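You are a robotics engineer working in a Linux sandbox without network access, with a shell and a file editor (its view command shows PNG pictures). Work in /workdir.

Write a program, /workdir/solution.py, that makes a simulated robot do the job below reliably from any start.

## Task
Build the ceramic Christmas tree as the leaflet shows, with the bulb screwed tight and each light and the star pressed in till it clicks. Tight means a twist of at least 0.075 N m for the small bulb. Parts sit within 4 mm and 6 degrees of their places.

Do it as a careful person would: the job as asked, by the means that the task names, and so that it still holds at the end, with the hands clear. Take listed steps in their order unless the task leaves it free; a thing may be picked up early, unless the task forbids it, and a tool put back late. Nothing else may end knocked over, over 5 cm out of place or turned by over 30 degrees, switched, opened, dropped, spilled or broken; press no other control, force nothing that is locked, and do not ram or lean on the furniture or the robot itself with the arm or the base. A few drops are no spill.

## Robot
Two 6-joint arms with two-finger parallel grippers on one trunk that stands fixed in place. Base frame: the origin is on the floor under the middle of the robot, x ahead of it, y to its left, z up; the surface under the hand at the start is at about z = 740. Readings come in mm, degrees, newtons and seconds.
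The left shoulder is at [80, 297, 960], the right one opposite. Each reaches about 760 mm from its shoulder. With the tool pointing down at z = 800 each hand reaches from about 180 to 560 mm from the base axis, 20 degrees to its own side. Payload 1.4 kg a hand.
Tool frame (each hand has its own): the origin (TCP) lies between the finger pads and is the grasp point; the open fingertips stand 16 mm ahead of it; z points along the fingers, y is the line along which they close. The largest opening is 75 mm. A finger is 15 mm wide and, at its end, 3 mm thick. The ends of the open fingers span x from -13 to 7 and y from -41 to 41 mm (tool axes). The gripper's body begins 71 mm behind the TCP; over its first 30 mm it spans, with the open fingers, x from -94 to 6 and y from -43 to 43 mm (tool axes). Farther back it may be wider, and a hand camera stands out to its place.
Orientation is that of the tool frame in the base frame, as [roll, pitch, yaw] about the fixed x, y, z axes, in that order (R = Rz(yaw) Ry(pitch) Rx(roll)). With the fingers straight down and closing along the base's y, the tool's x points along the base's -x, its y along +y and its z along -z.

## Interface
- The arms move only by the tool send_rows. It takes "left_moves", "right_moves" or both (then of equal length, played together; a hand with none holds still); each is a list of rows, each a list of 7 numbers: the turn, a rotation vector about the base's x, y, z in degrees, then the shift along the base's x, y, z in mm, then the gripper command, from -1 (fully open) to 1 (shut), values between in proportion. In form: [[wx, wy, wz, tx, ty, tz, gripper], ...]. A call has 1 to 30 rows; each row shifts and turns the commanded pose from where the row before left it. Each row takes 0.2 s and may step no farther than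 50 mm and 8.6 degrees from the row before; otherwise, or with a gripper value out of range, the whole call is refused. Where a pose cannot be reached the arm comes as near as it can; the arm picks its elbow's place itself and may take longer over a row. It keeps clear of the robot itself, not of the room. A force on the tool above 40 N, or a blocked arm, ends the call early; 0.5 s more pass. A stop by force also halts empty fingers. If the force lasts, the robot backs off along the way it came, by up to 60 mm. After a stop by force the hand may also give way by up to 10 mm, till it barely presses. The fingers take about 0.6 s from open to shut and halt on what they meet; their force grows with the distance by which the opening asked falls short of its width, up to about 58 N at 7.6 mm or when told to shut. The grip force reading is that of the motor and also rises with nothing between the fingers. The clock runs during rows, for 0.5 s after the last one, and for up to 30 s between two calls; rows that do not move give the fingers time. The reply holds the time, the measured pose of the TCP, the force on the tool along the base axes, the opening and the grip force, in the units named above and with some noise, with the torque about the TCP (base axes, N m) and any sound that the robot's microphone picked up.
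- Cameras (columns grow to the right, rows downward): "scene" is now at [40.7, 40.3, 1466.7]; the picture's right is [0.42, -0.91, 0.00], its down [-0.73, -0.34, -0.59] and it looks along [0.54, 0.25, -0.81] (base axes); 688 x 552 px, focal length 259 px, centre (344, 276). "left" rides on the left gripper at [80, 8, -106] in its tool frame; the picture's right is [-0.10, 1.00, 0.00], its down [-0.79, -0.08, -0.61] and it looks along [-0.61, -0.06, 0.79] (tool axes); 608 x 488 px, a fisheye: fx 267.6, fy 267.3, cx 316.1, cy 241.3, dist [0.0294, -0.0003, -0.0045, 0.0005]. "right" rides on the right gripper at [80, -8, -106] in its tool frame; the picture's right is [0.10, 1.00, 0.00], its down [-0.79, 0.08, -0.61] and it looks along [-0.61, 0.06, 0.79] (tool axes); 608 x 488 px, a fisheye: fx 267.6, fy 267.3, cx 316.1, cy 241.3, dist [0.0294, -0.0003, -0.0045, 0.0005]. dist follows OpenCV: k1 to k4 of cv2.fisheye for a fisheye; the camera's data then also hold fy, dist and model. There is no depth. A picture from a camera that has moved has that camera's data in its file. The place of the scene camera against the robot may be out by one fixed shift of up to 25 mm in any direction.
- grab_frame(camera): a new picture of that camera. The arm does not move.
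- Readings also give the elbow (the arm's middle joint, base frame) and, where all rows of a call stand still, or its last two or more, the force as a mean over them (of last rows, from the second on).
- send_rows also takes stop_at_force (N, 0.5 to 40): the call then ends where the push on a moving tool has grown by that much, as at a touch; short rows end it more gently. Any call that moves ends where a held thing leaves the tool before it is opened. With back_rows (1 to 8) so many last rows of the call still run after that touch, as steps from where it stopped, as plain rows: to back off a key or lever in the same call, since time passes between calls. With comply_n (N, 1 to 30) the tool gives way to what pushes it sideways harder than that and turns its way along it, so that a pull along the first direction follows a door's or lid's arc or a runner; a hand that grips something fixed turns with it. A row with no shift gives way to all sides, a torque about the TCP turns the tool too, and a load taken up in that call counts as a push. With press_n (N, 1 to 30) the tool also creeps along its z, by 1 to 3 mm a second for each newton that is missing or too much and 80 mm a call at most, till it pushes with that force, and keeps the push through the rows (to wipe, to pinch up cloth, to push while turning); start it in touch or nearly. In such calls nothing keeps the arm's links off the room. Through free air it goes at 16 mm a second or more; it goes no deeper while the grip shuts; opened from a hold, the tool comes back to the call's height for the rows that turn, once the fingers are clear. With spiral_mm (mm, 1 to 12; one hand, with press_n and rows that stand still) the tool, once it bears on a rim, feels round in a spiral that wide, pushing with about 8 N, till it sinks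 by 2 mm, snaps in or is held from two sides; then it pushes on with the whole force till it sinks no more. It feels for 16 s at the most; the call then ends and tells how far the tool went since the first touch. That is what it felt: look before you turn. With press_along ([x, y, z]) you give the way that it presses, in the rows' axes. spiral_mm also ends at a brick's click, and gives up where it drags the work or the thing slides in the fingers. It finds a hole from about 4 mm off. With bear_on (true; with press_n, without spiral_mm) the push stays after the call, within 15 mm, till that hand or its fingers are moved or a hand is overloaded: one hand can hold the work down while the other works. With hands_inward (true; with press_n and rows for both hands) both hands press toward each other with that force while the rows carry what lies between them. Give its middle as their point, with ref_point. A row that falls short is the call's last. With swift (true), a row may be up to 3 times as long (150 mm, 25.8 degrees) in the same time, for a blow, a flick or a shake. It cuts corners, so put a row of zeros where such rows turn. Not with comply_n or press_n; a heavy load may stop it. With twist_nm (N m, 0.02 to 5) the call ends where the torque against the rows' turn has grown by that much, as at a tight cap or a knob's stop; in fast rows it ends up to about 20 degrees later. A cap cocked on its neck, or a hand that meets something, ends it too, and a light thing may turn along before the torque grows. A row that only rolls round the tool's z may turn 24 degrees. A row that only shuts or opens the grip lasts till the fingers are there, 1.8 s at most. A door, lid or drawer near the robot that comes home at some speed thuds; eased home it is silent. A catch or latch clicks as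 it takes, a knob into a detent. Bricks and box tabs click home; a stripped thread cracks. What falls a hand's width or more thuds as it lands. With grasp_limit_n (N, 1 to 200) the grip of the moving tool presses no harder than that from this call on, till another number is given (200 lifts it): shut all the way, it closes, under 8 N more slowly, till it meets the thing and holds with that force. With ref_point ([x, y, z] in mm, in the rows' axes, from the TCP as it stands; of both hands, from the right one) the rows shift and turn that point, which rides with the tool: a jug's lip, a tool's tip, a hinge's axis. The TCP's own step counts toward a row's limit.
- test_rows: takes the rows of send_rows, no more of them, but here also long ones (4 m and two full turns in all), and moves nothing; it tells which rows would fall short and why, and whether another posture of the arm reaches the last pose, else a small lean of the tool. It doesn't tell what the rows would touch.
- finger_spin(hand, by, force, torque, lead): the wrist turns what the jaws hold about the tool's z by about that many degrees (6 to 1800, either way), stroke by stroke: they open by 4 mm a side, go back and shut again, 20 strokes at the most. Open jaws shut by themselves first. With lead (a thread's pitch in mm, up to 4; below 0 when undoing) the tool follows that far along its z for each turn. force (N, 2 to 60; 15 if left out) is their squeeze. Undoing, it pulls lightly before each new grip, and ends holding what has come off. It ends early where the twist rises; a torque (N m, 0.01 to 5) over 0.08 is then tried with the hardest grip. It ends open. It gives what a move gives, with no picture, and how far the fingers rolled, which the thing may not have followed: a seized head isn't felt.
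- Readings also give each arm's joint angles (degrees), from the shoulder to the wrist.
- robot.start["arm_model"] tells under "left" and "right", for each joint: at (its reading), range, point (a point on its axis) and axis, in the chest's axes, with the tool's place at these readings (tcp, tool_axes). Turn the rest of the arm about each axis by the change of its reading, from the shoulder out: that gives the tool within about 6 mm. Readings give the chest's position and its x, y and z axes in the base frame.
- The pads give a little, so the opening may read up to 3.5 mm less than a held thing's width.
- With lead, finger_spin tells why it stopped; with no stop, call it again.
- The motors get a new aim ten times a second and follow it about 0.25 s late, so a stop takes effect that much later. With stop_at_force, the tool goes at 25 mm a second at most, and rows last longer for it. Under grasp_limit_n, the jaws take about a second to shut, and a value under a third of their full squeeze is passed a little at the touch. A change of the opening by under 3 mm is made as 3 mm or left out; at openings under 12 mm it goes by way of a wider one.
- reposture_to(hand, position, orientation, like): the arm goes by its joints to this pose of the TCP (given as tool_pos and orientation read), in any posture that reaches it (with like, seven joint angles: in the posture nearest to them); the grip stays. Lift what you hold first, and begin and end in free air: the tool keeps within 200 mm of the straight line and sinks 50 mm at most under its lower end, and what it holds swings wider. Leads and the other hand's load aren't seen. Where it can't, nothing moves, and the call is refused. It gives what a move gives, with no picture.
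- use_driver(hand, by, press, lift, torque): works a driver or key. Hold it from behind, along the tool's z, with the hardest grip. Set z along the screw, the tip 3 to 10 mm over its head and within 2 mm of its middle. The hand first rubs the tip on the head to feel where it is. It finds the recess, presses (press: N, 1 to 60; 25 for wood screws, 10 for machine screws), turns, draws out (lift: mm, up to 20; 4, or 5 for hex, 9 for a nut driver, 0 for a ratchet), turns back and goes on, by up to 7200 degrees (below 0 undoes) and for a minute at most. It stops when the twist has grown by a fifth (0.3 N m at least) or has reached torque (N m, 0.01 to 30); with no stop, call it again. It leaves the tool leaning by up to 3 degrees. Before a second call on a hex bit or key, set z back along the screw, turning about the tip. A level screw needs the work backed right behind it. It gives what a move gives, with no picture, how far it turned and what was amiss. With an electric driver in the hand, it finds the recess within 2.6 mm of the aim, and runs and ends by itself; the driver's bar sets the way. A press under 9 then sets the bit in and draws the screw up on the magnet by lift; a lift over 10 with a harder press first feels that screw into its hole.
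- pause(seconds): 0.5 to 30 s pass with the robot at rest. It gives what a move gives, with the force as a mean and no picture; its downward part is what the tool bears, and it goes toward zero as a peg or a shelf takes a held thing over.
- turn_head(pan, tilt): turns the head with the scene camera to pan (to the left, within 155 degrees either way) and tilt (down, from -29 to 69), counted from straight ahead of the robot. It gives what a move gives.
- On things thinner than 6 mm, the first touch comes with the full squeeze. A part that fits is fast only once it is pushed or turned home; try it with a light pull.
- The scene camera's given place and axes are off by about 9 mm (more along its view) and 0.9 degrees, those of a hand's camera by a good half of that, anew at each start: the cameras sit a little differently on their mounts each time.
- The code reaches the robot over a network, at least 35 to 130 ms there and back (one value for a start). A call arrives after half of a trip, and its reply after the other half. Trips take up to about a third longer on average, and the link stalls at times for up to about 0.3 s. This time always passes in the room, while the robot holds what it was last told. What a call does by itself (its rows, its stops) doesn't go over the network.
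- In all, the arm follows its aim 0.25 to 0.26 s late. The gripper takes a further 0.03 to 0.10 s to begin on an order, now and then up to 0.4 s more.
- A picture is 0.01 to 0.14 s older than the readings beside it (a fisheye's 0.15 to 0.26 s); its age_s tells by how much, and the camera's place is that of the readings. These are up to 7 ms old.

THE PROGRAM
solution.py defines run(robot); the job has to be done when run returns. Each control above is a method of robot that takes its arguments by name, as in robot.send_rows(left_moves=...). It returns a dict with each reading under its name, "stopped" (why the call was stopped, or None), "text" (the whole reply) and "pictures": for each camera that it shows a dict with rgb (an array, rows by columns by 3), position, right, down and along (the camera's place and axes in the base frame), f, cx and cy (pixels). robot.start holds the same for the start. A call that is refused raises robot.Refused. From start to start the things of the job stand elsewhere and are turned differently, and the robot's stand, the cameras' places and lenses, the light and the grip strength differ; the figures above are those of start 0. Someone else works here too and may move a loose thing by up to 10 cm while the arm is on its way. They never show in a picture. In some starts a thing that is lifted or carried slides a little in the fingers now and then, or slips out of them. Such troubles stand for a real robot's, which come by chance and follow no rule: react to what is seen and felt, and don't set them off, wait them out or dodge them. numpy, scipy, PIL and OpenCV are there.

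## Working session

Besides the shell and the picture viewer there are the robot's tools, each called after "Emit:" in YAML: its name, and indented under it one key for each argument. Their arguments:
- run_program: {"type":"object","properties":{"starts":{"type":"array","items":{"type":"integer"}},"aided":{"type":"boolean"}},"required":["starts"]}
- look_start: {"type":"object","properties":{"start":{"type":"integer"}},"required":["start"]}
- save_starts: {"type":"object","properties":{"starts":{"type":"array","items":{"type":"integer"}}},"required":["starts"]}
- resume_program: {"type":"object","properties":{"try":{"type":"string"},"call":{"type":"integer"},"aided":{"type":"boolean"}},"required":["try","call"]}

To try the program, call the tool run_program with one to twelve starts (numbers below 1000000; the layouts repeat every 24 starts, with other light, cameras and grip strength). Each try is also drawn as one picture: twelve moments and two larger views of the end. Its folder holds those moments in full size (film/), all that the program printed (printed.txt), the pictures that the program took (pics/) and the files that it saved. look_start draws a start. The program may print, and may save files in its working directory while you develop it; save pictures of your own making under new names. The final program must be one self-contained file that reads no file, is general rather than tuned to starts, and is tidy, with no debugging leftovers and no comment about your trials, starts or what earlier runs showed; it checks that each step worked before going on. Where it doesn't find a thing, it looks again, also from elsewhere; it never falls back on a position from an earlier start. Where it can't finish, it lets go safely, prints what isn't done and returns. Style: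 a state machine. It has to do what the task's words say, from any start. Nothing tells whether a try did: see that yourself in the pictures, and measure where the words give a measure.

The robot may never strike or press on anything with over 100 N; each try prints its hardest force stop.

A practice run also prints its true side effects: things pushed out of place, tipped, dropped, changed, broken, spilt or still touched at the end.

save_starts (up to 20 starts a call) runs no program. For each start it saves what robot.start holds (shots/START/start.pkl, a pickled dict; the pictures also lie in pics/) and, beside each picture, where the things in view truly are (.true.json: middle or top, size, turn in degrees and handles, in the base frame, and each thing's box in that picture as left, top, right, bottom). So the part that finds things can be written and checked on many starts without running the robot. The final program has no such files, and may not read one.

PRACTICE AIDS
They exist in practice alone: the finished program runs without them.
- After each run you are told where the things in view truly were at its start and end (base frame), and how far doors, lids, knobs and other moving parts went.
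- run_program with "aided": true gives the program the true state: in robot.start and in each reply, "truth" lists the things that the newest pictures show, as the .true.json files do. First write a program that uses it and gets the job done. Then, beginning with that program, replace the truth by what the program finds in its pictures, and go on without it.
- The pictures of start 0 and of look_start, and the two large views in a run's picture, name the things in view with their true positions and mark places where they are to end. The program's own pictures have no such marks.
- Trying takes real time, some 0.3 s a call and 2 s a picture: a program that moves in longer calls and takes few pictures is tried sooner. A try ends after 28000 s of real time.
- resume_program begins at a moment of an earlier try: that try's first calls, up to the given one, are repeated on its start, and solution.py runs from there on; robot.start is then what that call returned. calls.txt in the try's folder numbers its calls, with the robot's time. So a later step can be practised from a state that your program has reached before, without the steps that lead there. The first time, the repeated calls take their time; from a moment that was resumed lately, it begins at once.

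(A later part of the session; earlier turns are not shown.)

```bash
cd /workdir/dev; cat src/25_view.py src/27_outline.py src/28_things.py src/30_rig.py
```

```text
# ---------------------------------------------------------------- pictures

class View:
    """One picture of a hand's fisheye camera, with the pose it was taken from."""

    def __init__(self, picture, arm):
        self.arm, self.rgb = arm, np.asarray(picture["rgb"], np.float32)
        self.focal = np.array([picture["f"], picture["fy"]], float)
        self.centre = np.array([picture["cx"], picture["cy"]], float)
        self.dist = np.array(picture["dist"], float)
        q = arm.inverse(arm.forward(arm.q)[0], picture_axes(picture) @ arm.lens_axes.T, arm.q)[0]
        self.bent = q + arm.bend(q, arm.drift) - YIELD * arm.effort()
        self.place()
        if arm.gains is None:
            arm.gains = white_balance(self)
        self.rgb = self.rgb * arm.gains

    def place(self, calibration=None):
        """Work out where tool and camera truly stood."""
        calibration = self.arm.calibration if calibration is None else calibration
        self.tool_at, self.tool_axes = self.arm.true_pose(self.bent, calibration)
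        at, axes = self.arm.mount(calibration)
        self.at, self.axes = self.tool_at + self.tool_axes @ at, self.tool_axes @ axes

    def stretch(self, angle):
        k, square = self.dist, angle * angle
        return 1 + square * (k[0] + square * (k[1] + square * (k[2] + square * k[3])))

    def project(self, points):
        local = (np.asarray(points, float) - self.at) @ self.axes
        radius = np.hypot(local[..., 0], local[..., 1])
        angle = np.minimum(np.arctan2(radius, local[..., 2]), 1.6)
        scale = angle * self.stretch(angle) / np.maximum(radius, 1e-9)
        return local[..., :2] * scale[..., None] * self.focal + self.centre

    def rays(self, pixels):
        flat = (np.asarray(pixels, float) - self.centre) / self.focal
        radius = np.linalg.norm(flat, axis=-1)
        angle = radius
        for _ in range(5):
            angle = radius / self.stretch(angle)
        scale = np.sin(angle) / np.maximum(radius, 1e-9)
        return np.concatenate([flat * scale[..., None], np.cos(angle)[..., None]], -1) @ self.axes.T

    def on_level(self, pixels, z):
        rays = self.rays(pixels)
        return self.at + rays * ((z - self.at[2]) / np.minimum(rays[..., 2], -1e-3))[..., None]

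    def sample(self, points):
        """Colours seen at an array (rows by columns) of points."""
        pixels = self.project(points).astype(np.float32)
        return cv2.remap(self.rgb, pixels[..., 0], pixels[..., 1], cv2.INTER_LINEAR)

    def plan(self, middle, reach, step):
        """The level through middle as seen from above, and the point under each of its pixels."""
        span = np.arange(-reach, reach + step / 2, step)
        points = np.stack([*np.meshgrid(span, span, indexing="ij"), np.zeros((len(span),) * 2)], -1) + middle
        return self.sample(points), points


def white_balance(view):
    """Gains that make the table a neutral grey."""
    patch = view.plan(np.array([480.0, 130.0, TABLE]), 180, 5)[0].reshape(-1, 3)
    level = patch.mean(1)
    grey = patch[(level > 90) & (level < 245) & (np.ptp(patch, axis=1) < 0.3 * level)]
    white = np.median(grey, 0) if len(grey) > 100 else np.ones(3)
    return (white.mean() / white).astype(np.float32)


def disc(radius, step, inner=0.0, sector=None):
    """Averaging kernel over a disc, a ring or a sixth of a ring."""
    half = int(np.ceil(radius / step))
    x, y = np.mgrid[-half:half + 1, -half:half + 1] * step
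    r = np.hypot(x, y)
    weight = np.clip((radius - r) / step + 0.5, 0, 1) * np.clip((r - inner) / step + 0.5 + (inner == 0), 0, 1)
    if sector is not None:
        weight = weight * (np.abs(wrap(np.degrees(np.arctan2(y, x)) - 60 * sector)) <= 30)
    return (weight / weight.sum()).astype(np.float32)


def peaks(score, points, least, apart):
    """Places of a map's local maxima, to a fraction of a pixel, strongest first."""
    top = (score >= cv2.dilate(score, np.ones((apart, apart), np.uint8))) & (score > least)
    top[:1], top[-1:], top[:, :1], top[:, -1:] = False, False, False, False
    found = []
    for i, j in sorted(zip(*np.nonzero(top)), key=lambda ij: -score[ij]):
        place = points[i, j].copy()
        for a, b in ((1, 0), (0, 1)):
            low, mid, high = score[i - a, j - b], score[i, j], score[i + a, j + b]
            place += (points[i + a, j + b] - points[i, j]) * 0.5 * (high - low) / max(2 * mid - low - high, 1e-6)
        found.append(place)
    return np.array(found).reshape(-1, 3)


# ---------------------------------------------------------------- outlines

def lathe(*profiles):
    """A round shape as convex pieces, each from a list of (distance along z, radius)."""
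    angles = np.arange(32) * np.pi / 16
    return [np.array([(r * np.cos(a), r * np.sin(a), s) for s, r in profile for a in angles]) for profile in profiles]


def star_point(angle):
    """One of the star's five points as a convex piece. The star's plane is that of x and z."""
    corners = [(0, 0), (angle - 36, 9.2), (angle, 20.5), (angle + 36, 9.2)]
    return np.array([(r * heading(a)[1], y, 36 + r * heading(a)[0]) for a, r in corners for y in (-3.5, 3.5)])


PEG = [(0, 2.0), (0.7, 2.45), (12, 2.45)]
LIGHT_BODY = [(11.5, 5.6), (14, 5.85), (23, 5.85), (26, 5.45), (29, 4.85), (32, 4.15), (35, 3.05), (38, 1.7), (40, 0.5)]
BULB_CAP = [(0, 4.6), (1, 5.5), (11, 5.5)]
BULB_GLASS = [(11, 7.0), (16, 9.2), (22, 10.7), (28, 11), (34, 10.4), (40, 8.6), (46, 6), (50, 3.8), (51, 2)]
STAR_NECK = [(11.5, 5.3), (28, 3.4)]
SOCKET = lathe([(-12.6, 7.3), (0, 7.3)])
WELL = lathe([(0, 20.3)])
SOCKET_HOLE = lathe([(-0.6, 2.9)])


def tint(rgb, colour):
    """How much of a colour each pixel holds."""
    red, green, blue = np.moveaxis(rgb, -1, 0)
    if colour == "red":
        return np.maximum(red - 1.45 * np.maximum(green, blue), 0)
    if colour == "yellow":
        return np.maximum(np.minimum(red, green) - blue - 0.9 * np.abs(red - green), 0)
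    if colour == "gold":
        return np.maximum(np.minimum(red, green) - blue, 0)
    if colour == "blue":
        return np.maximum(blue - np.maximum(red, green), 0)
    if colour == "green":
        return np.maximum(green - np.maximum(red, blue), 0)
    if colour == "cream":
        return np.minimum(blue + 3 * (red - blue), 3 * blue - red)
    return rgb.min(-1) * (1 if colour == "white" else -1)


def outline(view, shape, origin, axes=np.eye(3)):
    """Points on the outline of a shape in a picture, and the outward direction at each of them."""
    pieces = []
    for piece in shape:
        points = origin + piece @ axes.T
        hull = points[cv2.convexHull(view.project(points).astype(np.float32), returnPoints=False)[:, 0]]
        pieces.append((hull, view.project(hull)))
    samples, normals = [], []
    for hull, pixels in pieces:
        sides = np.roll(pixels, -1, 0) - pixels
        lengths = np.hypot(*sides.T) + 1e-9
        ends = np.cumsum(lengths)
        along = np.linspace(0, ends[-1], int(np.clip(ends[-1] / 1.5, 12, 90)), endpoint=False)
        k = np.searchsorted(ends, along)
        points = hull[k] + (np.roll(hull, -1, 0) - hull)[k] * (1 - (ends[k] - along) / lengths[k])[:, None]
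        free = [all(cv2.pointPolygonTest(other.astype(np.float32), tuple(map(float, pixel)), True) < -0.3
                    for _, other in pieces if other is not pixels) for pixel in view.project(points)]
        samples.append(points[free])
        normals.append((sides[k, ::-1] * [1, -1] / lengths[k, None])[free])
    return np.concatenate(samples), np.concatenate(normals)


def fit_edges(view, colour, points, normals, moves, rounds=4):
    """Shift an outline onto the edges of a colour by a blend of moves, each given at its full size.

    Returns the share of each move, the mean strength of the edges and the part of the outline that has one.
    """
    pixels = view.project(points)
    flows = [(view.project(points + move) - view.project(points - move)) / 2 for move in moves]
    flows = np.array([*flows, normals])
    spans = np.linalg.norm(flows, axis=2).max(1)
    size = np.array(view.rgb.shape[1::-1])
    low = np.clip(pixels.min(0) - 1.5 * spans.sum() - 8, 0, size - 8).astype(int)
    high = np.clip(pixels.max(0) + 1.5 * spans.sum() + 8, low + 8, size).astype(int)
    image = tint(view.rgb[low[1]:high[1], low[0]:high[0]], colour)
    best, size = np.zeros(len(flows)), np.ones(len(flows))
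    for _ in range(rounds):
        counts = np.clip(np.ceil(size * spans / 1.3), 2, (12, 12, 5)[len(moves) - 1]).astype(int)
        counts[-1] = 1
        smooth = cv2.GaussianBlur(image, (0, 0), np.clip(0.7 * (size * spans / counts).max(), 0.7, 3))
        axes = [np.linspace(-s, s, 2 * n + 1) for s, n in zip(size, counts)]
        grid = best + np.stack(np.meshgrid(*axes), -1).reshape(-1, len(flows))
        at = (pixels - low + np.tensordot(grid, flows, 1)).astype(np.float32)
        slope = -sum(cv2.remap(cv2.Scharr(smooth, -1, 1 - k, k, scale=1 / 32), at[..., 0], at[..., 1],
                               cv2.INTER_CUBIC) * normals[:, k] for k in range(2))
        score = (slope / np.sqrt(np.abs(slope) + 3)).mean(1)
        best, size, edges = grid[score.argmax()], 0.8 * size / np.maximum(counts, 2), slope[score.argmax()]
    return best[:-1], score.max(), (edges > 2.0).mean()


def sight(view, colour, shape, origin, reach, axes=np.eye(3)):
    """Find a shape within reach of origin, across the line of sight. Returns its place and the edges' part."""
    across = frame_along(origin - view.at)[:, :2].T * reach
    shares, _, part = fit_edges(view, colour, *outline(view, shape, origin, axes), across)
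    return origin + shares @ across, part


def crossing(first, a, second, b):
    """Where the bearings of two sighted places cross, at the height that the first view gives."""
    u, v = a - first.at, b - second.at
    return first.at + u * np.linalg.solve(np.array([u[:2], -v[:2]]).T, (second.at - first.at)[:2])[0]


# ---------------------------------------------------------------- things

BOARD_TOP = 758.4
BOARD_HOLES = np.array([(40.0 * i, -34.0 * j, 0.0) for i in range(3) for j in range(6 - i)])
BOARD_MIDDLE, BOARD_HALF = np.array([55.0, -84.0, 0.0]), np.array([85.0, 105.0])
STAR_HOLE = np.array([120.0, -34.0, 0.0])
PEG_LENGTH = 11.5
COLOURS = ("red", "yellow", "blue")
NAMES = {"bulb": "bulb", "star": "star", **{colour: colour + " light" for colour in COLOURS}}


def on_board(board, points):
    """Points given from the board's first hole, in the base frame. A board is x, y and its turn."""
    return np.asarray(points, float) @ turn([0, 0, board[2]]).T + [board[0], board[1], BOARD_TOP]


def level_at(board, place, inset=0.0):
    """Height of what a thing lies on at a place: the board or the table."""
    local = (place - on_board(board, BOARD_MIDDLE)) @ turn([0, 0, board[2]])
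    return BOARD_TOP if np.all(np.abs(local[:2]) < BOARD_HALF - inset) else TABLE


class Piece:
    """A light, the bulb or the star: the end of its peg or cap, and its axes, z toward its tip."""

    def __init__(self, kind, foot, axes):
        self.kind, self.foot, self.axes = kind, np.array(foot, float), axes
        self.view, self.score, self.part, self.quality = None, 0.0, 0.0, 0.0
        self.shape, self.end, self.length, self.radius, self.waist, self.droop = FORMS.get(kind, FORMS["light"])
        self.colour, self.end_colour = {"bulb": ("cream", "gold"), "star": ("yellow",) * 2}.get(kind, (kind,) * 2)
        self.name, self.weight = NAMES[kind], 0.0

    @classmethod
    def laid(cls, kind, middle, yaw, level):
        """A piece that lies on a level with its tip toward yaw."""
        piece = cls(kind, middle, np.eye(3))
        piece.axes = turn([0, 0, yaw]) @ turn([0, 90 + piece.droop, 0])
        piece.foot = np.r_[middle[:2], level + piece.radius] - piece.waist * piece.axes[:, 2]
        return piece

    @classmethod
    def stood(cls, kind, mouth, yaw=0.0):
        """A piece that stands in a hole, which hides its peg."""
        piece = cls(kind, mouth - PEG_LENGTH * UP, turn([0, 0, yaw]))
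        piece.shape = piece.shape[1:] if kind in COLOURS else piece.shape
        return piece

    @property
    def middle(self):
        return self.foot + self.waist * self.axes[:, 2]

    @property
    def lying(self):
        return bool(self.axes[2, 2] < 0.5)

    @property
    def yaw(self):
        return bearing(self.axes[:, 2 if self.lying else 0])

    def grasp(self, yaw, pitch, slide=0.0):
        """Pose of the tool that takes it, slide mm toward its tip. Where it lies, the fingers go down to its level."""
        rotation, middle = attitude(yaw, pitch), self.middle + slide * self.axes[:, 2]
        if not self.lying:
            return middle - rotation @ ([0, 0, 10] if self.kind == "star" else [0.5, 0, 14]), rotation
        position = middle - rotation @ [np.clip(pitch / 5, 0, 6), 0, 16]
        position[2] = self.middle[2] - self.radius - (FINGER[:, :3] @ rotation[2] - FINGER[:, 3]).min()
        return position, rotation

    def bulk(self):
        """Balls that cover it, in its own axes."""
        if self.kind == "star":
            return balls(((0, 0, 3, 3), (0, 0, 52, 5), 7), ((-16, 0, 41, 5), (16, 0, 41, 5), 5),
                         ((-10, 0, 23, 5), (10, 0, 23, 5), 2))
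        return balls(((0, 0, 2, self.radius / 2), (0, 0, self.waist - 5, self.radius), 4),
                     ((0, 0, self.waist, self.radius), (0, 0, self.length - 3, self.radius / 2), 5))


# Shape, shape of the lower end, length, radius, where the fingers take it, and how far its tip hangs when it lies.
FORMS = {"light": (lathe(PEG, LIGHT_BODY), lathe(PEG, [*LIGHT_BODY[:2], (17, 5.85)]), 40.0, 5.85, 19.5, 0.0),
         "bulb": (lathe(BULB_GLASS), lathe(BULB_CAP), 51.0, 11.0, 26.0, 4.0),
         "star": (lathe(STAR_NECK) + [star_point(72 * k) for k in range(5)], lathe(PEG, STAR_NECK),
                  56.5, 3.5, 37.0, 0.0)}


class Tier:
    """The base or a tier of the tree: the middle of its foot and its axes, x toward its first socket."""

    def __init__(self, name, colour, count, ring, mouth, height, collar, shoulder, seat, weight):
        self.kind, self.name, self.colour, self.count, self.ring, self.mouth = "tier", name, colour, count, ring, mouth
        self.height, self.collar, self.shoulder, self.seat, self.weight = height, collar, shoulder, seat, weight
        self.foot, self.axes, self.stacked, self.filled, self.radius = None, np.eye(3), False, [], collar

    @property
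    def yaw(self):
        return bearing(self.axes[:, 0])

    @property
    def level(self):
        return self.seat if self.stacked else TABLE

    @property
    def middle(self):
        """Where the fingers take it."""
        return self.foot + UP * (self.height - (4 if self.collar > 10 else 7))

    def grasp(self, yaw, pitch, slide=0.0):
        """Pose of the tool that takes it, slide mm higher. Fingers that reach far out take it with their ends."""
        rotation = attitude(yaw, pitch)
        return self.middle + slide * UP - rotation @ (PAD + [0, 0, 4 * (pitch > 70)]), rotation
< truncated lines 311-354 >
...ces if piece.kind in kinds]

    def carry_along(self, tier):
        """The whole tree stands where this part of it does."""
        for thing in [self.base, *[tier for tier in self.tiers if tier.stacked], *self.fitted]:
            thing.foot[:2] = tier.foot[:2]

    def obstacles(self, *without):
        things = [t for t in [self.base, *self.tiers, *self.pieces, *self.fitted]
                  if t.foot is not None and t not in without]
        boxes = [TRUNK] + [self.leaflet] * (self.leaflet is not None)
        if self.extent is None:
            return Obstacles(things, boxes + [UNSEEN])
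        return Obstacles(things, boxes + [(on_board(self.board, BOARD_MIDDLE), self.board[2], BOARD_HALF)])

    def places(self):
        """Level places to lay a piece on: on the board first, then on the table among where things were seen."""
        places = list(on_board(self.board, [(x, y, 0) for x in (10, 55, 100) for y in (-150, -105, -60, -20)]))
        (near, right), (_, left) = self.extent
        table = [np.array([x, y, TABLE]) for x in np.arange(near + 20, 600, 45) for y in np.arange(right, left, 45)]
        table = [place for place in table if level_at(self.board, place, -35) == TABLE]
        return places + sorted(table, key=lambda place: apart(place, places[1]))


# Boxes that stand on the floor: the middle of the top, the turn and half the sides.
TRUNK = (np.array([0.0, 0.0, 925.0]), 0.0, np.array([135.0, 350.0]))
UNSEEN = (np.array([500.0, 200.0, 825.0]), 0.0, np.array([400.0, 700.0]))


class Obstacles:
    """Things to keep clear of."""

    def __init__(self, things, boxes, extra=np.zeros((0, 4))):
        self.things, self.boxes, self.extra = things, boxes, extra
        self.tiers = [t for t in things if isinstance(t, Tier)]
        self.balls = np.vstack([extra] + [placed(t.fittings() if t in self.tiers else t.bulk(), t.foot, t.axes)
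                                          for t in things])

    def plus(self, extra=np.zeros((0, 4)), things=()):
        return Obstacles([*self.things, *things], self.boxes, np.vstack([self.extra, extra]))

    def room(self, body):
        """The least distance between the given balls and anything else."""
        points = body[:, :3]
        distance = points[:, 2] - TABLE
        for top, yaw, half in self.boxes:
            local = (points - top) @ turn([0, 0, yaw])
            beyond = np.c_[np.abs(local[:, :2]) - half, local[:, 2]]
            outside = np.linalg.norm(np.maximum(beyond, 0), axis=1)
            distance = np.minimum(distance, outside + np.minimum(beyond.max(1), 0))
        for tier in self.tiers:
            distance = np.minimum(distance, tier.distance(points))
        return min((distance - body[:, 3]).min(), between(body, self.balls))


def between(first, second):
    """The least distance between two sets of balls."""
    return (cdist(first[:, :3], second[:, :3]) - first[:, 3:] - second[:, 3]).min(initial=1000.0)


# ---------------------------------------------------------------- motion

class Trouble(Exception):
    """A step went wrong in a way that a new attempt may mend."""


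class Moved(Trouble):
    """A thing was seen to lie otherwise than was planned for."""


Push = collections.namedtuple("Push", "start lag point by")


class Rig:
    """Both arms and their cameras, driven in true coordinates and clear of what the scene holds."""

    def __init__(self, robot, scene):
        self.robot, self.scene, self.clicked = robot, scene, False
        self.left, self.right = Arm("left", robot.start), Arm("right", robot.start)
        self.arms = (self.left, self.right)

    def other(self, arm):
        return self.right if arm is self.left else self.left

    def call(self, control, **arguments):
        """Use one of the robot's controls and take in the reply."""
        try:
            reply = getattr(self.robot, control)(**arguments)
        except self.robot.Refused as refusal:
            raise Trouble(f"{control} was refused: {refusal}")
        if "left_tool_pos" in reply:
            for arm in self.arms:
                arm.read(reply)
        self.clicked |= any("heard" in line and ("snap" in line or "click" in line)
                            for line in reply["text"].splitlines())
        return reply

    def look(self, arm):
        return View(self.call("grab_frame", camera=arm.name)["pictures"][arm.name], arm)

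    def play(self, arm, aims, still=2, **options):
        """Lead the arm's aim through joint angles, one row each."""
        poses = [arm.forward(q) for q in [arm.aim, *aims]]
        rows = [[*map(float, turn_of(b[1] @ a[1].T)), *map(float, b[0] - a[0]), arm.grip]
                for a, b in zip(poses, poses[1:] + poses[-1:] * still)]
        for first in range(0, len(rows), 30):
            reply = self.call("send_rows", **{arm.name + "_moves": rows[first:first + 30]}, **options)
            if reply["stopped"] or "out of reach" in reply["text"]:
                arm.aim, arm.push = arm.q.copy(), None
                raise Trouble(f"the {arm.name} arm was stopped: {reply['stopped'] or 'out of reach'}")
        arm.aim = np.array([arm.aim, *aims][-1])

    @staticmethod
    def steps(arm, a, b, speed, ease=1.0):
        """Joint angles from a to b, in steps of at most speed mm that shrink toward the end with an ease over 1."""
        count = 1
        while True:
            path = [b + (a - b) * (1 - k / count) ** ease for k in range(count + 1)]
            poses = [arm.forward(q) for q in path]
            worst = max(max(np.linalg.norm(u[0] - v[0]) / speed,
                            np.linalg.norm(turn_of(u[1] @ v[1].T)) / min(8.0, speed / 3))
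                        for u, v in zip(poses, poses[1:]))
            if worst <= 1:
                return path[1:]
            count = max(count + 1, int(count * worst))

    def lead(self, arm, angles, sides, speed, still=2, ease=1.0):
        """Bring the motors through the given angles, aiming past each by its lag to that side and for the load."""
        aims = [arm.aim]
        for k, (q, side) in enumerate(zip(angles, sides)):
            goal = q + np.where(side > 0, arm.lag[1], arm.lag[-1]) * np.abs(side)
            goal += arm.torques(q, arm.weight * UP) / STIFFNESS
            aims += self.steps(arm, aims[-1], goal, speed, ease if k == len(angles) - 1 else 1.0)
        self.play(arm, aims[1:], still)

    def follow(self, arm, angles, speed, still=2, ease=1.0):
        sides = [np.clip((b - a) / DEAD_BAND, -1, 1) for a, b in zip([arm.q, *angles], angles)]
        self.lead(arm, angles, sides, speed, still, ease)

    @staticmethod
    def track(arm, poses, q):
        """Motor angles along true poses that follow each other closely."""
        angles = []
        for position, rotation in poses:
            q = arm.solve(position, rotation, q)
            if q is None:
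                raise Trouble(f"a pose lies out of the {arm.name} arm's reach")
            angles.append(q)
        return angles

    def shift(self, arm, by, speed=12.0):
        """Move the tool along a straight line, which at the end of its reach bends toward the arm's foot."""
        position, rotation = arm.pose()
        ways = [by + back * unit(np.r_[(arm.foot - position)[:2], 0]) for back in (0, 8, 20, 40)]
        by = next((way for way in ways if arm.solve(position + way, rotation, arm.q) is not None), by)
        shares = np.linspace(0, 1, 2 + int(np.linalg.norm(by) / 15))[1:]
        self.follow(arm, self.track(arm, [(position + k * by, rotation) for k in shares], arm.q), speed, 1)

    def descend(self, arm, position, rotation, drop, speed=8.0, free=True):
        """Come straight down on a pose. Each joint arrives from the same side every time, which makes it exact.

        Where the tool ends in free air, what it falls short by is learnt as the joints' lag.
        """
        heights = np.linspace(drop, 0, 2 + int(drop / 15))
        angles = self.track(arm, [(position + h * UP, rotation) for h in heights], arm.q)
        side = np.where(angles[-1] - angles[-2] < -0.5 * DEAD_BAND, -1, 1)
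        angles = [q - 1.5 * side * DEAD_BAND * h / drop for q, h in zip(angles, heights)]
        self.lead(arm, angles[:1] + angles, [-side] + [side] * len(heights), speed)
        if free:
            for way, lag in arm.lag.items():
                lag += np.where(side == way, 0.4 * np.clip(angles[-1] - arm.q, -1, 1), 0)

    def drive(self, arm, point, stages, speed=10.0):
        """Go through stages of a shift from where the push began and a downward force on a point of the tool.

        The aim runs ahead by what motors and links give under that force, so the tool keeps its line and its lean.
        """
        if arm.push is None:
            arm.push = Push(arm.q.copy(), arm.aim - arm.q, point, np.zeros(3))
        position, rotation = arm.pose(arm.push.start)
        aims = [arm.aim]
        for by, force in stages:
            begin, q = self.track(arm, [(position, rotation), (position + by, rotation)], arm.push.start)
            goal = arm.push.start + arm.push.lag + q - begin
            goal += arm.torques(q, -force * UP, point) * (1 / STIFFNESS + YIELD)
            aims += self.steps(arm, aims[-1], goal, speed if force > 5 or not force else 4.0)
        arm.push = arm.push._replace(by=np.array(by))
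        self.play(arm, aims[1:], 1)

    def press(self, arm, force, point=PAD):
        """Bear down on a point of the tool just where it has come to stand."""
        arm.push = Push(arm.q - YIELD * (arm.aim - arm.q) * STIFFNESS, 0.0, point, np.zeros(3))
        self.drive(arm, point, [(np.zeros(3), force)])

    def ease(self, arm):
        """Take a push off."""
        if arm.push:
            self.drive(arm, arm.push.point, [(arm.push.by, 0)], 15.0)
        arm.push = None

    def jaws(self, arm, gap, force=200.0):
        """Open or shut the fingers to a gap, pressing no harder than force. Returns the gap reached."""
        arm.grip = float(np.clip(1 - gap / 37.5, -1, 1))
        self.play(arm, [], 4, grasp_limit_n=force)
        return arm.gap

    def route(self, arm, goal, obstacles):
        """Joint angles by way of which the arm comes clear to a goal, or None."""
        nodes = [arm.q, goal]
        for q in nodes[:2]:
            position, rotation = arm.pose(q)
            inward = unit(np.r_[(arm.foot - position)[:2], 0])
            nodes += [arm.solve(position + up * UP + back * inward, rotation, q)
                      for up, back in ((50, 0), (40, 60), (130, 20), (110, 130), (230, 90))]
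            nodes.append(np.r_[q[0], self.rest(arm)[1:]])
        nodes = [q for q in nodes if q is not None]
        bodies = [arm.body(q) for q in nodes]
        rooms = [obstacles.room(body) for body in bodies[:2]]

        def length(a, b):
            return np.linalg.norm((a - b)[:, :3], axis=1).max()

        def clear(i, j):
            for share in np.linspace(1, 0, 2 + int(length(bodies[i], bodies[j]) / 15), endpoint=False):
                body = arm.body(nodes[i] + share * (nodes[j] - nodes[i]))
                needed = min(25, *[room - 3 + 0.1 * length(body, end) for room, end in zip(rooms, bodies)])
                if obstacles.room(body) < needed:
                    return False
            return True

        queue, reached = [(0.0, 0.0, [0])], set()
        while queue:
            _, cost, path = heapq.heappop(queue)
            if path[-1] in reached or (len(path) > 1 and not clear(*path[-2:])):
                continue
            if path[-1] == 1:
                return [nodes[k] for k in path[1:]]
            reached.add(path[-1])
            for k in set(range(len(nodes))) - reached:
                further = cost + 20 + length(bodies[path[-1]], bodies[k])
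                heapq.heappush(queue, (further + length(bodies[k], bodies[1]), further, path + [k]))
        return None

    @staticmethod
    def rest(arm):
        """Motor angles at which the arm is out of the other's way."""
        yaw = 35 * arm.side
        return arm.solve(np.r_[arm.foot[:2], 1010] + 250 * heading(yaw), attitude(yaw, 15))

    def park(self, arm):
        self.go(arm, self.rest(arm), insist=False)

    def reset(self, arm):
        self.park(arm)
        self.pin(arm)

    def pin(self, arm):
        """Give the arm its aim outright: a stop or a spin leaves it unknown where exactly the aim lies."""
        position, rotation = arm.forward(arm.aim)
        self.call("reposture_to", hand=arm.name, position=position.tolist(),
                  orientation=Rotation.from_matrix(rotation).as_euler("xyz", degrees=True).tolist(),
                  like=np.insert(arm.aim, 2, 0).tolist())

    def make_way(self, arm, angles):
        """Park the other arm if it stands where this one is to be."""
        other = self.other(arm)
        if min(between(arm.body(q), other.berth()) for q in angles) < 30:
            self.park(other)

    def go(self, arm, goal, insist=True):
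        """Travel to the given motor angles. To insist is to park the other arm where that is needed."""
        other = self.other(arm)
        obstacles = self.scene.obstacles(arm.held, other.held if insist else None)
        if insist:
            self.make_way(arm, [goal])
        path = self.route(arm, goal, obstacles.plus(other.berth()))
        if path is None and insist:
            self.park(other)
            path = self.route(arm, goal, obstacles.plus(other.berth()))
        if path is None:
            raise Trouble(f"the {arm.name} arm finds no clear way")
        self.follow(arm, path, 30.0 if arm.weight else 45.0, 5, ease=1.8)

    def hover(self, arm, pose, rise, insist=True):
        """Travel to a place straight above a pose."""
        self.go(arm, self.track(arm, [(pose[0] + rise * UP, pose[1])], arm.home)[0], insist)

    def vantages(self, arm, target, distances, yaws=either_way(25, 50, 80), pitches=(15, 30, 0, 45)):
        """Motor angles at which the camera has a free view of a target below the fingers."""
        obstacles = self.scene.obstacles(arm.held)
        screens = Obstacles(obstacles.things, [])
        for distance, yaw, pitch in itertools.product(distances, yaws, pitches):
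            rotation = attitude(bearing(target - arm.foot) + yaw, pitch)
            camera = target - distance * unit(rotation @ [-0.22, 0, 1])
            q = arm.solve(camera - rotation @ arm.mount()[0], rotation, spare=7)
            if q is not None and obstacles.room(arm.body(q)) > 25:
                if screens.room(balls(((*camera, 0), (*(target + 70 * unit(camera - target)), 0), 15))) > 0:
                    yield q

    def view(self, arm, target, distances, **choice):
        """A picture of a target, or None where no vantage is free."""
        for q in self.vantages(arm, np.asarray(target, float), distances, **choice):
            self.go(arm, q)
            return self.look(arm)
        return None
```

```bash
cd /workdir/dev; sed -n 105,160p src/28_things.py; cat src/40_calibrate.py
```

```text
        """Where the fingers take it."""
        return self.foot + UP * (self.height - (4 if self.collar > 10 else 7))

    def grasp(self, yaw, pitch, slide=0.0):
        """Pose of the tool that takes it, slide mm higher. Fingers that reach far out take it with their ends."""
        rotation = attitude(yaw, pitch)
        return self.middle + slide * UP - rotation @ (PAD + [0, 0, 4 * (pitch > 70)]), rotation

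    def at(self, place, sockets=1):
        """A copy that stands in the tree at a place with all its lights; with more sockets it covers any turn."""
        ghost = copy.copy(self)
        ghost.foot, ghost.count = np.r_[place[:2], self.seat], self.count * sockets
        ghost.filled = range(ghost.count)
        return ghost

    def mouths(self):
        """Mouths of the sockets, in its own axes."""
        return np.array([self.ring * heading(360 * k / self.count) + self.mouth * UP for k in range(self.count)])

    def fittings(self):
        """Balls that cover the sockets and the lights in them, in its own axes."""
        rows = [[*(mouth + rise * UP), radius] for k, mouth in enumerate(self.mouths())
                for rise, radius in [(-6, 9)] + [(4, 6), (12, 6), (19, 5), (25, 3.5)] * (k in self.filled)]
        return np.array(rows).reshape(-1, 4)

    def bulk(self):
        rim = [[*((self.ring - 18) * heading(a) + 12 * UP), 12] for a in range(0, 360, 20)]
        return np.vstack([rim, [0, 0, 15, 15], self.fittings()])

    def distance(self, points):
        """About how far points lie from its body and collar."""
        r, z = np.hypot(*(points - self.foot)[:, :2].T), points[:, 2] - self.foot[2]
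        wide, narrow, low, high = self.ring - 6, self.shoulder, 24, self.height - (13 if self.collar > 10 else 22)
        slope = ((r - wide) * (high - low) + (z - low) * (wide - narrow)) / np.hypot(high - low, wide - narrow)
        body = np.maximum(np.maximum(r - wide, z - high), slope)
        return np.maximum(np.minimum(body, np.maximum(r - self.collar, z - self.height)), -z)


class Scene:
    """What is known to stand on the table."""

    def __init__(self):
        self.board, self.leaflet, self.extent, self.pieces = None, None, None, []
        self.base = Tier("base", None, 0, 78.0, 0.0, 47.0, 27.0, 52.0, TABLE, 10.0)
        self.tiers = [Tier("large tier", "red", 6, 89.0, 23.2, 72.0, 25.0, 39.0, 775.0, 4.3),
                      Tier("middle tier", "yellow", 5, 67.0, 22.7, 66.0, 17.0, 31.0, 833.0, 2.5),
                      Tier("small tier", "blue", 4, 46.5, 21.4, 82.0, 9.3, 14.0, 885.0, 1.5)]
        self.fitted, self.failures = [], []

    def loose(self, *kinds):
        return [piece for piece in self.pieces if piece.kind in kinds]

    def carry_along(self, tier):
        """The whole tree stands where this part of it does."""
        for thing in [self.base, *[tier for tier in self.tiers if tier.stacked], *self.fitted]:
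            thing.foot[:2] = tier.foot[:2]


# ---------------------------------------------------------------- calibration

FINGERTIPS = np.array([[5.5, -39.0, 16.0], [5.5, 39.0, 16.0]])


def wooden(rgb):
    red, green, blue = np.moveaxis(rgb, -1, 0)
    return (red > 1.4 * blue) & (red < 3.6 * blue) & (red > 1.08 * green) & (red < 1.7 * green)


def rough_board(view):
    """Middle of the largest stretch of wood on the table, or None."""
    rgb, points = view.plan(np.array([500.0, -20.0, BOARD_TOP]), 340, 4)
    _, labels, stats, _ = cv2.connectedComponentsWithStats(wooden(rgb).astype(np.uint8))
    areas = stats[1:, cv2.CC_STAT_AREA] * 16
    return points[labels == 1 + areas.argmax()].mean(0) if areas.max(initial=0) > 12000 else None


def dark_holes(view, middle, reach):
    """Middles of the small dark holes in wood, level with the board's top."""
    rgb, points = view.plan(np.r_[middle[:2], BOARD_TOP], reach, 1.0)
    ring = np.array([cv2.filter2D(rgb, -1, disc(8.0, 1.0, 5.0, k)) for k in range(6)]) + 1
    red = ring[..., 0]
    wood = wooden(ring).all(0) & (red.min(0) > 0.72 * red.max(0))
    score = 1 - cv2.filter2D(rgb[..., 0], -1, disc(2.8, 1.0)) / red.mean(0)
    return peaks(np.where(cv2.dilate(wood.astype(np.uint8), np.ones((3, 3))) > 0, score, 0), points, 0.22, 11)


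def match_board(holes):
    """Which of the board's holes these are: their places, their numbers and the board. Or None."""
    best, flat = None, holes[:, :2] @ [1, 1j]
    grid = BOARD_HOLES[:, :2] @ [1, 1j]
    for a in flat:
        for b in flat:
            scale = (b - a) / (grid[2] - grid[0])
            if not 0.82 < abs(scale) < 1.2 or abs(np.angle(scale, deg=True)) > 60:
                continue
            for origin in grid[[0, 1, 6, 7, 11]]:
                local = (flat - a) / scale + origin
                for limit in (11, 7, 3):
                    distance = np.abs(local[:, None] - grid)
                    number, near = distance.argmin(1), distance.min(1) < limit
                    if near.sum() < 10:
                        break
                    terms = np.c_[flat.real, flat.imag, np.ones(len(flat))]
                    local = terms @ np.linalg.lstsq(terms[near], grid[number[near]], rcond=None)[0]
                else:
                    if best is None or near.sum() > best[0].sum():
                        best = near, number
    if best is None:
        return None
    near, number = best
    seen, known = flat[near], grid[number[near]]
    angle = np.angle(np.sum((seen - seen.mean()) * np.conj(known - known.mean())))
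    origin = seen.mean() - known.mean() * np.exp(1j * angle)
    return holes[near], number[near], np.array([origin.real, origin.imag, np.degrees(angle)])


def fingertips(views):
    """Pixels of the two open fingers' ends: what stays dark in all the views. Or None."""
    top, left = 160, 200
    bright = np.sort([view.rgb.max(2)[top:300, left:440] for view in views], 0)[-2]
    bright = cv2.resize(bright, None, fx=4, fy=4, interpolation=cv2.INTER_CUBIC)
    dark = bright < (np.percentile(bright, 5) + np.median(bright)) / 2
    _, labels, stats, _ = cv2.connectedComponentsWithStats(dark.astype(np.uint8))
    tips = []
    for label in 1 + np.argsort(-stats[1:, cv2.CC_STAT_AREA])[:2]:
        rows, columns = np.nonzero(labels[:stats[label, cv2.CC_STAT_TOP] + 8] == label)
        tips.append([(columns.mean() - 1.5) / 4 + left, (rows.mean() - 1.5) / 4 + top])
    tips = np.array(sorted(tips))
    return tips if len(tips) == 2 and 115 < tips[1, 0] - tips[0, 0] < 175 else None


def viewpoints(arm, target, count):
    """Motor angles, as unlike each other as may be, from which the camera sees the target."""
    random, found = np.random.default_rng(0), []
    for _ in range(250):
        yaw = bearing(target - arm.foot) + random.uniform(-85, 85)
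        rotation = attitude(yaw, random.uniform(-15, 50), random.uniform(-25, 25))
        camera = target - unit(rotation @ [-0.22, 0, 1]) * random.uniform(200, 300)
        position = camera - rotation @ arm.mount()[0]
        if min(position[2], camera[2]) > 885 and position[0] < 540:
            q = arm.solve(position, rotation, spare=3)
            if q is not None and q[3] > -50:
                found.append(q)
    chosen = found[:1]
    while len(chosen) < min(count, len(found)):
        chosen.append(max(found, key=lambda q: min(np.linalg.norm((q - c) * [2, 1, 1, 1, 1, 0.5]) for c in chosen)))
    return sorted(chosen, key=lambda q: q[0])


class Calibration:
    """Fits the arms, their cameras and the board to all the holes, lights and fingertips that pictures show."""

    def __init__(self, arms, views, middle):
        self.arms, self.board, self.marks, self.sightings, self.tips = arms, None, np.zeros((0, 3)), [], []
        for view in views:
            match = match_board(dark_holes(view, middle[view.arm], 190))
            if match is not None:
                self.sightings.append((view, view.project(match[0]), match[1]))
                self.board = match[2]
        if any(sum(view.arm is arm for view, _, _ in self.sightings) < 3 for arm in arms):
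            raise Trouble("the board's holes are not seen well enough")
        self.adjust(views)
        self.use_holes(views, 4)
        for arm in arms:
            own = [view for view in views if view.arm is arm]
            self.tips += [(own[0], pixels) for pixels in [fingertips(own)] if pixels is not None]
        if self.use_holes(views, 4) > 1.5 or len(self.sightings) < 0.6 * len(views):
            raise Trouble("the pictures of the board disagree")

    def use_holes(self, views, within, more=()):
        """Fit anew to the holes that lie near their expected places. Returns the mean error in pixels."""
        self.sightings = list(more)
        for view in views:
            holes = dark_holes(view, on_board(self.board, BOARD_MIDDLE), 135)
            distance = cdist(holes, on_board(self.board, BOARD_HOLES))
            near = distance.min(1) < within
            if near.sum() > 4:
                self.sightings.append((view, view.project(holes[near]), distance.argmin(1)[near]))
        return self.adjust(views)

    def use_lights(self, views, groups):
        """Fit anew with the lights that several pictures show, which carries the fit over the whole table."""
        groups = [[light for light in group if light.part > 0.9 and abs(wrap(light.yaw - group[0].yaw)) < 30]
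                  for group in groups if group[0].lying]
        groups = [group for group in groups if len(group) > 2]
        self.marks = np.array([group[0].middle for group in groups]).reshape(-1, 3)
        more = []
        for view in views:
            seen = {len(BOARD_HOLES) + k: light.middle
                    for k, group in enumerate(groups) for light in group if light.view is view}
            more += [(view, view.project(list(seen.values())), list(seen))] if seen else []
        self.use_holes(views, 13, more)

    def adjust(self, views):
        def residual(x):
            calibrations = dict(zip(self.arms, x[:34].reshape(2, 17)))
            points = np.vstack([on_board(x[34:37], BOARD_HOLES), np.c_[x[37:].reshape(-1, 2), self.marks[:, 2]]])
            parts = [c / SPREAD for c in calibrations.values()]
            for view, pixels, numbers in self.sightings:
                view.place(calibrations[view.arm])
                parts.append((view.project(points[numbers]) - pixels).ravel())
            for view, pixels in self.tips:
                view.place(calibrations[view.arm])
                parts.append(2 * (view.project(view.tool_at + FINGERTIPS @ view.tool_axes.T) - pixels).ravel())
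            return np.concatenate(parts)

        x = np.concatenate([*[arm.calibration for arm in self.arms], self.board, self.marks[:, :2].ravel()])
        step = np.r_[SPREAD / 100, SPREAD / 100, np.full(len(x) - 34, 0.05)]
        for tolerance in (100, 20, 5, 2, 1.5, 1.5):
            r = residual(x)
            jac = np.array([residual(x + e) - r for e in np.diag(step)]).T
            weight = np.r_[np.ones(34), 1 / (1 + (r[34:] / tolerance) ** 2)]
            x = x - step * np.linalg.solve((jac.T * weight) @ jac, (jac.T * weight) @ r)
        self.board = x[34:37]
        for arm, calibration in zip(self.arms, x[:34].reshape(2, 17)):
            arm.calibration = calibration
        errors = residual(x)[34:]
        for view in views:
            view.place()
        return np.abs(errors).mean()
```

```bash
cd /workdir/dev; cat src/50_find.py
```

```text
# ---------------------------------------------------------------- finding things

LEAST_TINT = {"red": 0.19, "yellow": 0.2, "blue": 0.24, "gold": 0.25, "green": 0.1}


def coloured(rgb, colour):
    """Which pixels are of a colour."""
    red, green, blue = np.moveaxis(rgb, -1, 0)
    top = rgb.max(-1) + 15
    if colour == "cream":
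        return (top > 110) & (red - blue < 0.2 * top) & ((red - blue > 0.045 * top) | (top > 255))
    if colour == "gold":
        return (tint(rgb, "gold") > 0.15 * top) & (tint(rgb, "yellow") > 0.07 * top) & (red > green)
    return (tint(rgb, colour) > LEAST_TINT[colour] * top) & ((red > green) | (colour != "yellow"))


def patches(view, colour):
    """The pixels of each patch of a colour."""
    mask = coloured(cv2.GaussianBlur(view.rgb, (0, 0), 0.8), colour).astype(np.uint8)
    mask = cv2.morphologyEx(mask, cv2.MORPH_CLOSE, np.ones((3, 3), np.uint8))
    count, labels, stats, _ = cv2.connectedComponentsWithStats(mask)
    return [np.argwhere(labels == k)[:, ::-1].astype(float) for k in range(1, count)
            if 12 < stats[k, cv2.CC_STAT_AREA] < 6000]


def on_table(place):
    return 170 < place[0] < 830 and -440 < place[1] < 950


def refine(view, piece, reach, swing):
    """The piece moved along what it rests on, by up to reach, and turned by up to swing, onto its edges."""
    points, normals = outline(view, piece.shape, piece.foot, piece.axes)
    moves = [[reach, 0, 0], [0, reach, 0]] + [np.cross(np.radians(swing) * UP, points - piece.middle)] * (swing > 0)
    shares, score, part = fit_edges(view, piece.colour, points, normals, np.broadcast_arrays(points, *moves)[1:])
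    spin = turn(UP * swing * shares[-1])
    middle = piece.middle + np.r_[reach * shares[:2], 0]
    fitted = copy.copy(piece)
    fitted.foot, fitted.axes = middle + spin @ (piece.foot - piece.middle), spin @ piece.axes
    fitted.view, fitted.score, fitted.part = view, score, part
    fitted.quality = part ** 4 / np.linalg.norm(middle - view.at)
    return fitted


def best_fit(view, guesses, reach, swing):
    """The best of the guesses, each laid onto the edges, or None if none has edges nearly all round."""
    fits = [refine(view, guess, reach, swing * (guess.lying or guess.kind == "star")) for guess in guesses]
    best = max(fits, key=lambda fit: fit.score)
    return refine(view, best, 1.5, 5 * (best.lying or best.kind == "star")) if best.part > 0.6 else None


def covered(view, piece):
    """How many pixels the piece would cover."""
    return cv2.contourArea(cv2.convexHull(view.project(piece.foot + piece.shape[-1] @ piece.axes.T).astype(np.float32)))


def lights_in(view, scene, colours=COLOURS):
    """The loose lights in a picture: lying on the table or the board, or standing in the board."""
    others = [tier.foot + tier.axes @ tier.mouths()[k] + 10 * UP for tier in scene.tiers for k in tier.filled]
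    others += [piece.middle for piece in scene.loose("star") + scene.fitted]
    others = view.project(np.array(others).reshape(-1, 3))
    holes, found = on_board(scene.board, BOARD_HOLES), []
    for colour in colours:
        for pixels in patches(view, colour):
            level = level_at(scene.board, view.on_level(pixels.mean(0), BOARD_TOP + 6))
            points = view.on_level(pixels, level + 6)
            middle = points.mean(0)
            if not on_table(middle) or np.linalg.norm(middle - view.at) > 520 or np.any(cdist(others, pixels) < 1.5):
                continue
            yaw = bearing(np.linalg.eigh(np.cov(points[:, :2].T))[1][:, 1])
            guesses = [Piece.laid(colour, middle - 2 * heading(way), way, level) for way in (yaw, yaw + 180)]
            waist = view.on_level(pixels.mean(0), BOARD_TOP + 11)
            guesses += [Piece.stood(colour, hole) for hole in holes if apart(hole, waist) < 9]
            if 0.45 < len(pixels) / covered(view, guesses[0]) < 2.4:
                found.append(best_fit(view, guesses, 4, 20))
    return [light for light in found if light is not None and light.part > 0.7]


def bulbs_in(view, scene):
    """What may be the bulb in a picture: a brass cap with cream glass beside it."""
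    found = []
    for pixels in patches(view, "gold"):
        level = level_at(scene.board, view.on_level(pixels.mean(0), BOARD_TOP + 12))
        points = view.on_level(pixels, level + 12)
        cap = points.mean(0)
        if not on_table(cap) or np.linalg.norm(cap - view.at) > 520 or not 3 < np.ptp(points, axis=0).max() < 24:
            continue
        yaws = np.arange(0, 360, 10)
        lanes = [[cap + s * heading(yaw) + side * heading(yaw + 90) for s in range(14, 38, 4)
                  for side in (-19, -4, 0, 4, 19)] for yaw in yaws]
        cream = coloured(view.sample(np.array(lanes)).reshape(len(yaws), -1, 5, 3).mean(1), "cream")
        score = cream[:, 1:4].sum(1) - cream[:, [0, 4]].sum(1)
        if score.max() >= 2:
            yaw = bearing(sum(heading(yaw) for yaw in yaws[score == score.max()]))
            found.append(best_fit(view, [Piece.laid("bulb", cap + 20 * heading(yaw), yaw, level)], 6, 20))
    return [bulb for bulb in found if bulb is not None and bulb.part > 0.75]


def stars_in(view, scene):
    """The star in a picture, where it stands in the board."""
    hole = on_board(scene.board, STAR_HOLE)
    if np.linalg.norm(hole - view.at) > 450:
        return []
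    star = best_fit(view, [Piece.stood("star", hole, yaw) for yaw in range(0, 180, 30)], 4, 20)
    return [star] if star else []


def gather(sightings):
    """Sightings of the same piece as one group, the best of each first."""
    groups = []
    for piece in sorted(sightings, key=lambda piece: -piece.quality):
        for group in groups:
            if apart(piece.middle, group[0].middle) < (24 if piece.kind == group[0].kind else 10):
                group += [piece] * (piece.kind == group[0].kind)
                break
        else:
            groups.append([piece])
    return groups


def solid(views, colour, level):
    """Map of how deep each place on a level lies inside things of a colour, by all pictures, and those places."""
    votes, step = 0, 4
    for view in views:
        rgb, points = view.plan(np.array([500.0, 300.0, level]), 660, step)
        mask = cv2.morphologyEx(coloured(cv2.blur(rgb, (2, 2)), colour).astype(np.uint8), cv2.MORPH_CLOSE,
                                cv2.getStructuringElement(cv2.MORPH_ELLIPSE, (7, 7))) > 0
        near = np.linalg.norm(points - view.at, axis=2) < 650
        votes = votes + near * np.where(mask, 1.0, -1.5 * (rgb.min(2) > 95))
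    x, y = points[..., 0], points[..., 1]
    inside = (votes > 0) & (x > 230) & (x < 900) & (y > -350) & (y < 900)
    return step * cv2.distanceTransform(inside.astype(np.uint8), cv2.DIST_L2, 5), points


def discs(views, colour, level, leaflet=None):
    """Middles and radii of the round things of a colour that cross a level, largest first."""
    depth, points = solid(views, colour, level)
    if leaflet is not None:
        local = (points - leaflet[0]) @ turn([0, 0, leaflet[1]])
        depth[(local[..., 0] > -leaflet[2][0] - 10) & (np.abs(local[..., 1]) < leaflet[2][1] + 100)] = 0
    found = []
    while depth.max() > 20:
        radius = depth.max()
        peak = points[np.unravel_index(depth.argmax(), depth.shape)]
        distance = np.linalg.norm(points - peak, axis=2)
        found.append((points[(distance < 15) & (depth > radius - 4)].mean(0), radius))
        depth[distance < 1.3 * radius + 25] = 0
    return found


def find_leaflet(views):
    """The box that the leaflet stands in, from the straight front edge of the largest stretch of paper. Or None."""
    depth, points = solid(views, "cream", TABLE)
    _, labels, stats, _ = cv2.connectedComponentsWithStats((depth > 12).astype(np.uint8))
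    for label in 1 + np.argsort(-stats[1:, cv2.CC_STAT_AREA]):
        columns = np.nonzero((labels == label).any(0))[0]
        front = points[(labels == label).argmax(0)[columns], columns]
        lines = [(yaw, np.abs((front - point) @ heading(yaw)) < 5) for yaw in range(-24, 25) for point in front[::8]]
        yaw, near = max(lines, key=lambda line: line[1].sum())
        along = front[near] @ heading(yaw + 90)
        if near.sum() > 45 and front[near, 0].mean() > 480:
            middle = (front[near] @ heading(yaw)).mean() + 134, (along.min() + along.max()) / 2, 1030
            return turn([0, 0, yaw]) @ middle, yaw, np.array([150, np.ptp(along) / 2 + 20])
    return None


def open_sockets(view, middle, reach):
    """Middles of the empty white sockets whose mouths lie about level with middle."""
    step = 0.6
    rgb, points = view.plan(middle, reach, step)
    white = rgb.min(2)
    ring = np.array([cv2.filter2D(white, -1, disc(6.2, step, 4.2, k)) for k in range(6)])
    hole = cv2.filter2D(white, -1, disc(2.6, step))
    rough = (ring.min(0) - hole) / (ring.max(0) + 20)
    fine = (cv2.filter2D(white, -1, disc(6.0, step, 3.4)) - hole) / (ring.max(0) + 20)
    likely = (rough > 0.1) & (ring.min(0) > 90) & (ring.min(0) > 0.7 * ring.max(0))
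    likely = cv2.dilate(likely.astype(np.uint8), np.ones((3, 3), np.uint8))
    return peaks(np.where(likely > 0, fine, 0).astype(np.float32), points, 0.12, 9)


def fit_tier(view, tier, reach):
    """Place a tier by its sockets and the lights in them, within reach of where it was. Returns how many were seen."""
    level = tier.foot[2] + tier.mouth
    marks = list(open_sockets(view, tier.foot + tier.mouth * UP, tier.ring + reach + 10))
    if tier.filled:
        for pixels in patches(view, tier.colour):
            guess = Piece.stood(tier.colour, view.on_level(pixels.mean(0), level + 12) - 11 * UP)
            if abs(apart(guess.foot, tier.foot) - tier.ring) < reach + 5 and len(pixels) > 0.6 * covered(view, guess):
                light = refine(view, guess, 4, 0)
                marks += [np.r_[light.foot[:2], level]] * int(light.part > 0.7)
    marks, period, best = np.array(marks).reshape(-1, 3), 360 / tier.count, None
    for a, b in itertools.permutations(marks, 2):
        if 0.9 * tier.ring < apart(a, b) < 1.6 * tier.ring:
            middle = (a + b) / 2 + cross(UP, b - a) / 2 / np.tan(np.radians(period / 2))
            yaw = tier.yaw + wrap(bearing(a - middle) - tier.yaw, period)
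            radius = apart(a, middle)
            distance = cdist(marks, [middle + radius * heading(yaw + period * k) for k in range(tier.count)])
            near = distance.min(1) < 5
            merit = near.sum() - apart(middle, tier.foot) / 100 - abs(radius - tier.ring) / 10
            if abs(radius / tier.ring - 1) < 0.1 and apart(middle, tier.foot) < reach and (not best or merit > best[0]):
                best = merit, middle, yaw, view.project(marks[near]), distance.argmin(1)[near]
    if best is None:
        return 0
    _, middle, yaw, pixels, numbers = best

    def residual(x):
        mouths = tier.mouths()[numbers] @ turn([0, 0, x[3]]).T + x[:3]
        return np.r_[(view.project(mouths) - pixels).ravel() / 0.5, (x[2] - tier.level) / 2.5]

    x, _ = least_squares(residual, [*middle[:2], tier.foot[2], yaw], np.full(4, 0.05))
    tier.foot, tier.axes = x[:3], turn([0, 0, x[3]])
    return len(numbers)


def fit_base(view, base, reach):
    """Place the base by the inner rim of its collar. Returns whether that was seen."""
    top = base.foot + base.height * UP
    points, normals = outline(view, WELL, top)
    shares, _, part = fit_edges(view, "dark", points, normals, [[reach, 0, 0], [0, reach, 0]])
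    if part > 0.6:
        base.foot = base.foot + np.r_[reach * shares, 0]
    return part > 0.6


def pieces_in(view, scene, kind):
    if kind in COLOURS:
        return lights_in(view, scene, [kind])
    return bulbs_in(view, scene) if kind == "bulb" else stars_in(view, scene)


def find_again(view, scene, thing):
    """Place a thing anew by a close picture, also where it has been moved meanwhile. Returns whether it was seen."""
    if thing is scene.base:
        return fit_base(view, thing, 10) and fit_base(view, thing, 2)
    if isinstance(thing, Tier):
        return (fit_tier(view, thing, 20) or fit_tier(view, thing, 115)) and fit_tier(view, thing, 6) > 0
    others = [piece for piece in scene.loose(thing.kind) if piece is not thing]
    seen = [piece for piece in pieces_in(view, scene, thing.kind) if apart(piece.middle, thing.middle) < 130
            and all(apart(piece.middle, other.middle) > 20 for other in others)]
    if all(apart(piece.middle, thing.middle) > 12 for piece in seen):
        seen += [piece for piece in [best_fit(view, [thing], 8, 15)] if piece and piece.part > 0.8]
    if seen:
        nearest = min(seen, key=lambda piece: apart(piece.middle, thing.middle))
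        thing.foot, thing.axes, thing.shape = nearest.foot, nearest.axes, nearest.shape
    return bool(seen)


def find_board(views, board):
    """The board as the picture with most of its holes shows it, near where it was."""
    middle = on_board(board, BOARD_MIDDLE)
    near = sorted(views, key=lambda view: np.linalg.norm(view.at - middle))[:4]
    matches = [match for match in [match_board(dark_holes(view, middle, 240)) for view in near] if match]
    return max(matches, key=lambda match: len(match[0]))[2] if matches else board


def take_stock(scene, views):
    """Fill the scene with what a set of pictures shows."""
    def nearest_views(thing):
        return sorted(views, key=lambda view: np.linalg.norm(view.at - thing.foot))[:4]

    scene.board, scene.leaflet, base = find_board(views, scene.board), scene.leaflet or find_leaflet(views), scene.base
    stacked = [tier for tier in scene.tiers if tier.stacked]
    if stacked:
        if any(find_again(view, scene, stacked[-1]) for view in nearest_views(stacked[-1])):
            scene.carry_along(stacked[-1])
    else:
        for middle, radius in sorted(discs(views, "cream", 758, scene.leaflet), key=lambda disc: abs(disc[1] - 68)):
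            base.foot = np.r_[middle[:2], TABLE]
            if 45 < radius < 85 and middle[1] < 650 and any(fit_base(view, base, 16) for view in nearest_views(base)):
                break
        else:
            base.foot = None
    green = discs(views, "green", 762, scene.leaflet)
    for tier in scene.tiers[len(stacked):]:
        for middle, radius in sorted(green, key=lambda disc: abs(disc[1] - 0.78 * tier.ring)):
            tier.foot = np.r_[middle[:2], TABLE]
            if (not stacked or apart(middle, base.foot) > 110) and abs(radius - 0.78 * tier.ring) < 14:
                if any(fit_tier(view, tier, 30) > 1 for view in nearest_views(tier)):
                    break
        else:
            tier.foot = None
    scene.pieces = []
    for kind in {"star", "bulb"} - {piece.kind for piece in scene.fitted}:
        groups = gather([piece for view in views for piece in pieces_in(view, scene, kind)])
        scene.pieces += [max(groups, key=len)[0]] if groups else []
    rounds = [thing for thing in [base, *scene.tiers] if thing.foot is not None]
    for group in gather([light for view in views for light in lights_in(view, scene)]):
        light = next((light for light in group if not light.lying and light.part > 0.9), group[0])
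        free = all(apart(light.middle, tier.foot) > 0.8 * tier.ring for tier in rounds) and all(
            min(apart(light.foot, star.foot), apart(light.middle, star.foot)) > 20 for star in scene.loose("star"))
        if free and (len(group) > 1 or light.part > 0.85):
            scene.pieces.append(light)
    if scene.extent is None:
        corners = on_board(scene.board, BOARD_MIDDLE + [(*(BOARD_HALF * [i, j]), 0) for i in (-1, 1) for j in (-1, 1)])
        seen = np.vstack([corners, *[thing.foot for thing in rounds + scene.pieces]])
        scene.extent = seen[:, :2].min(0), seen[:, :2].max(0)
```

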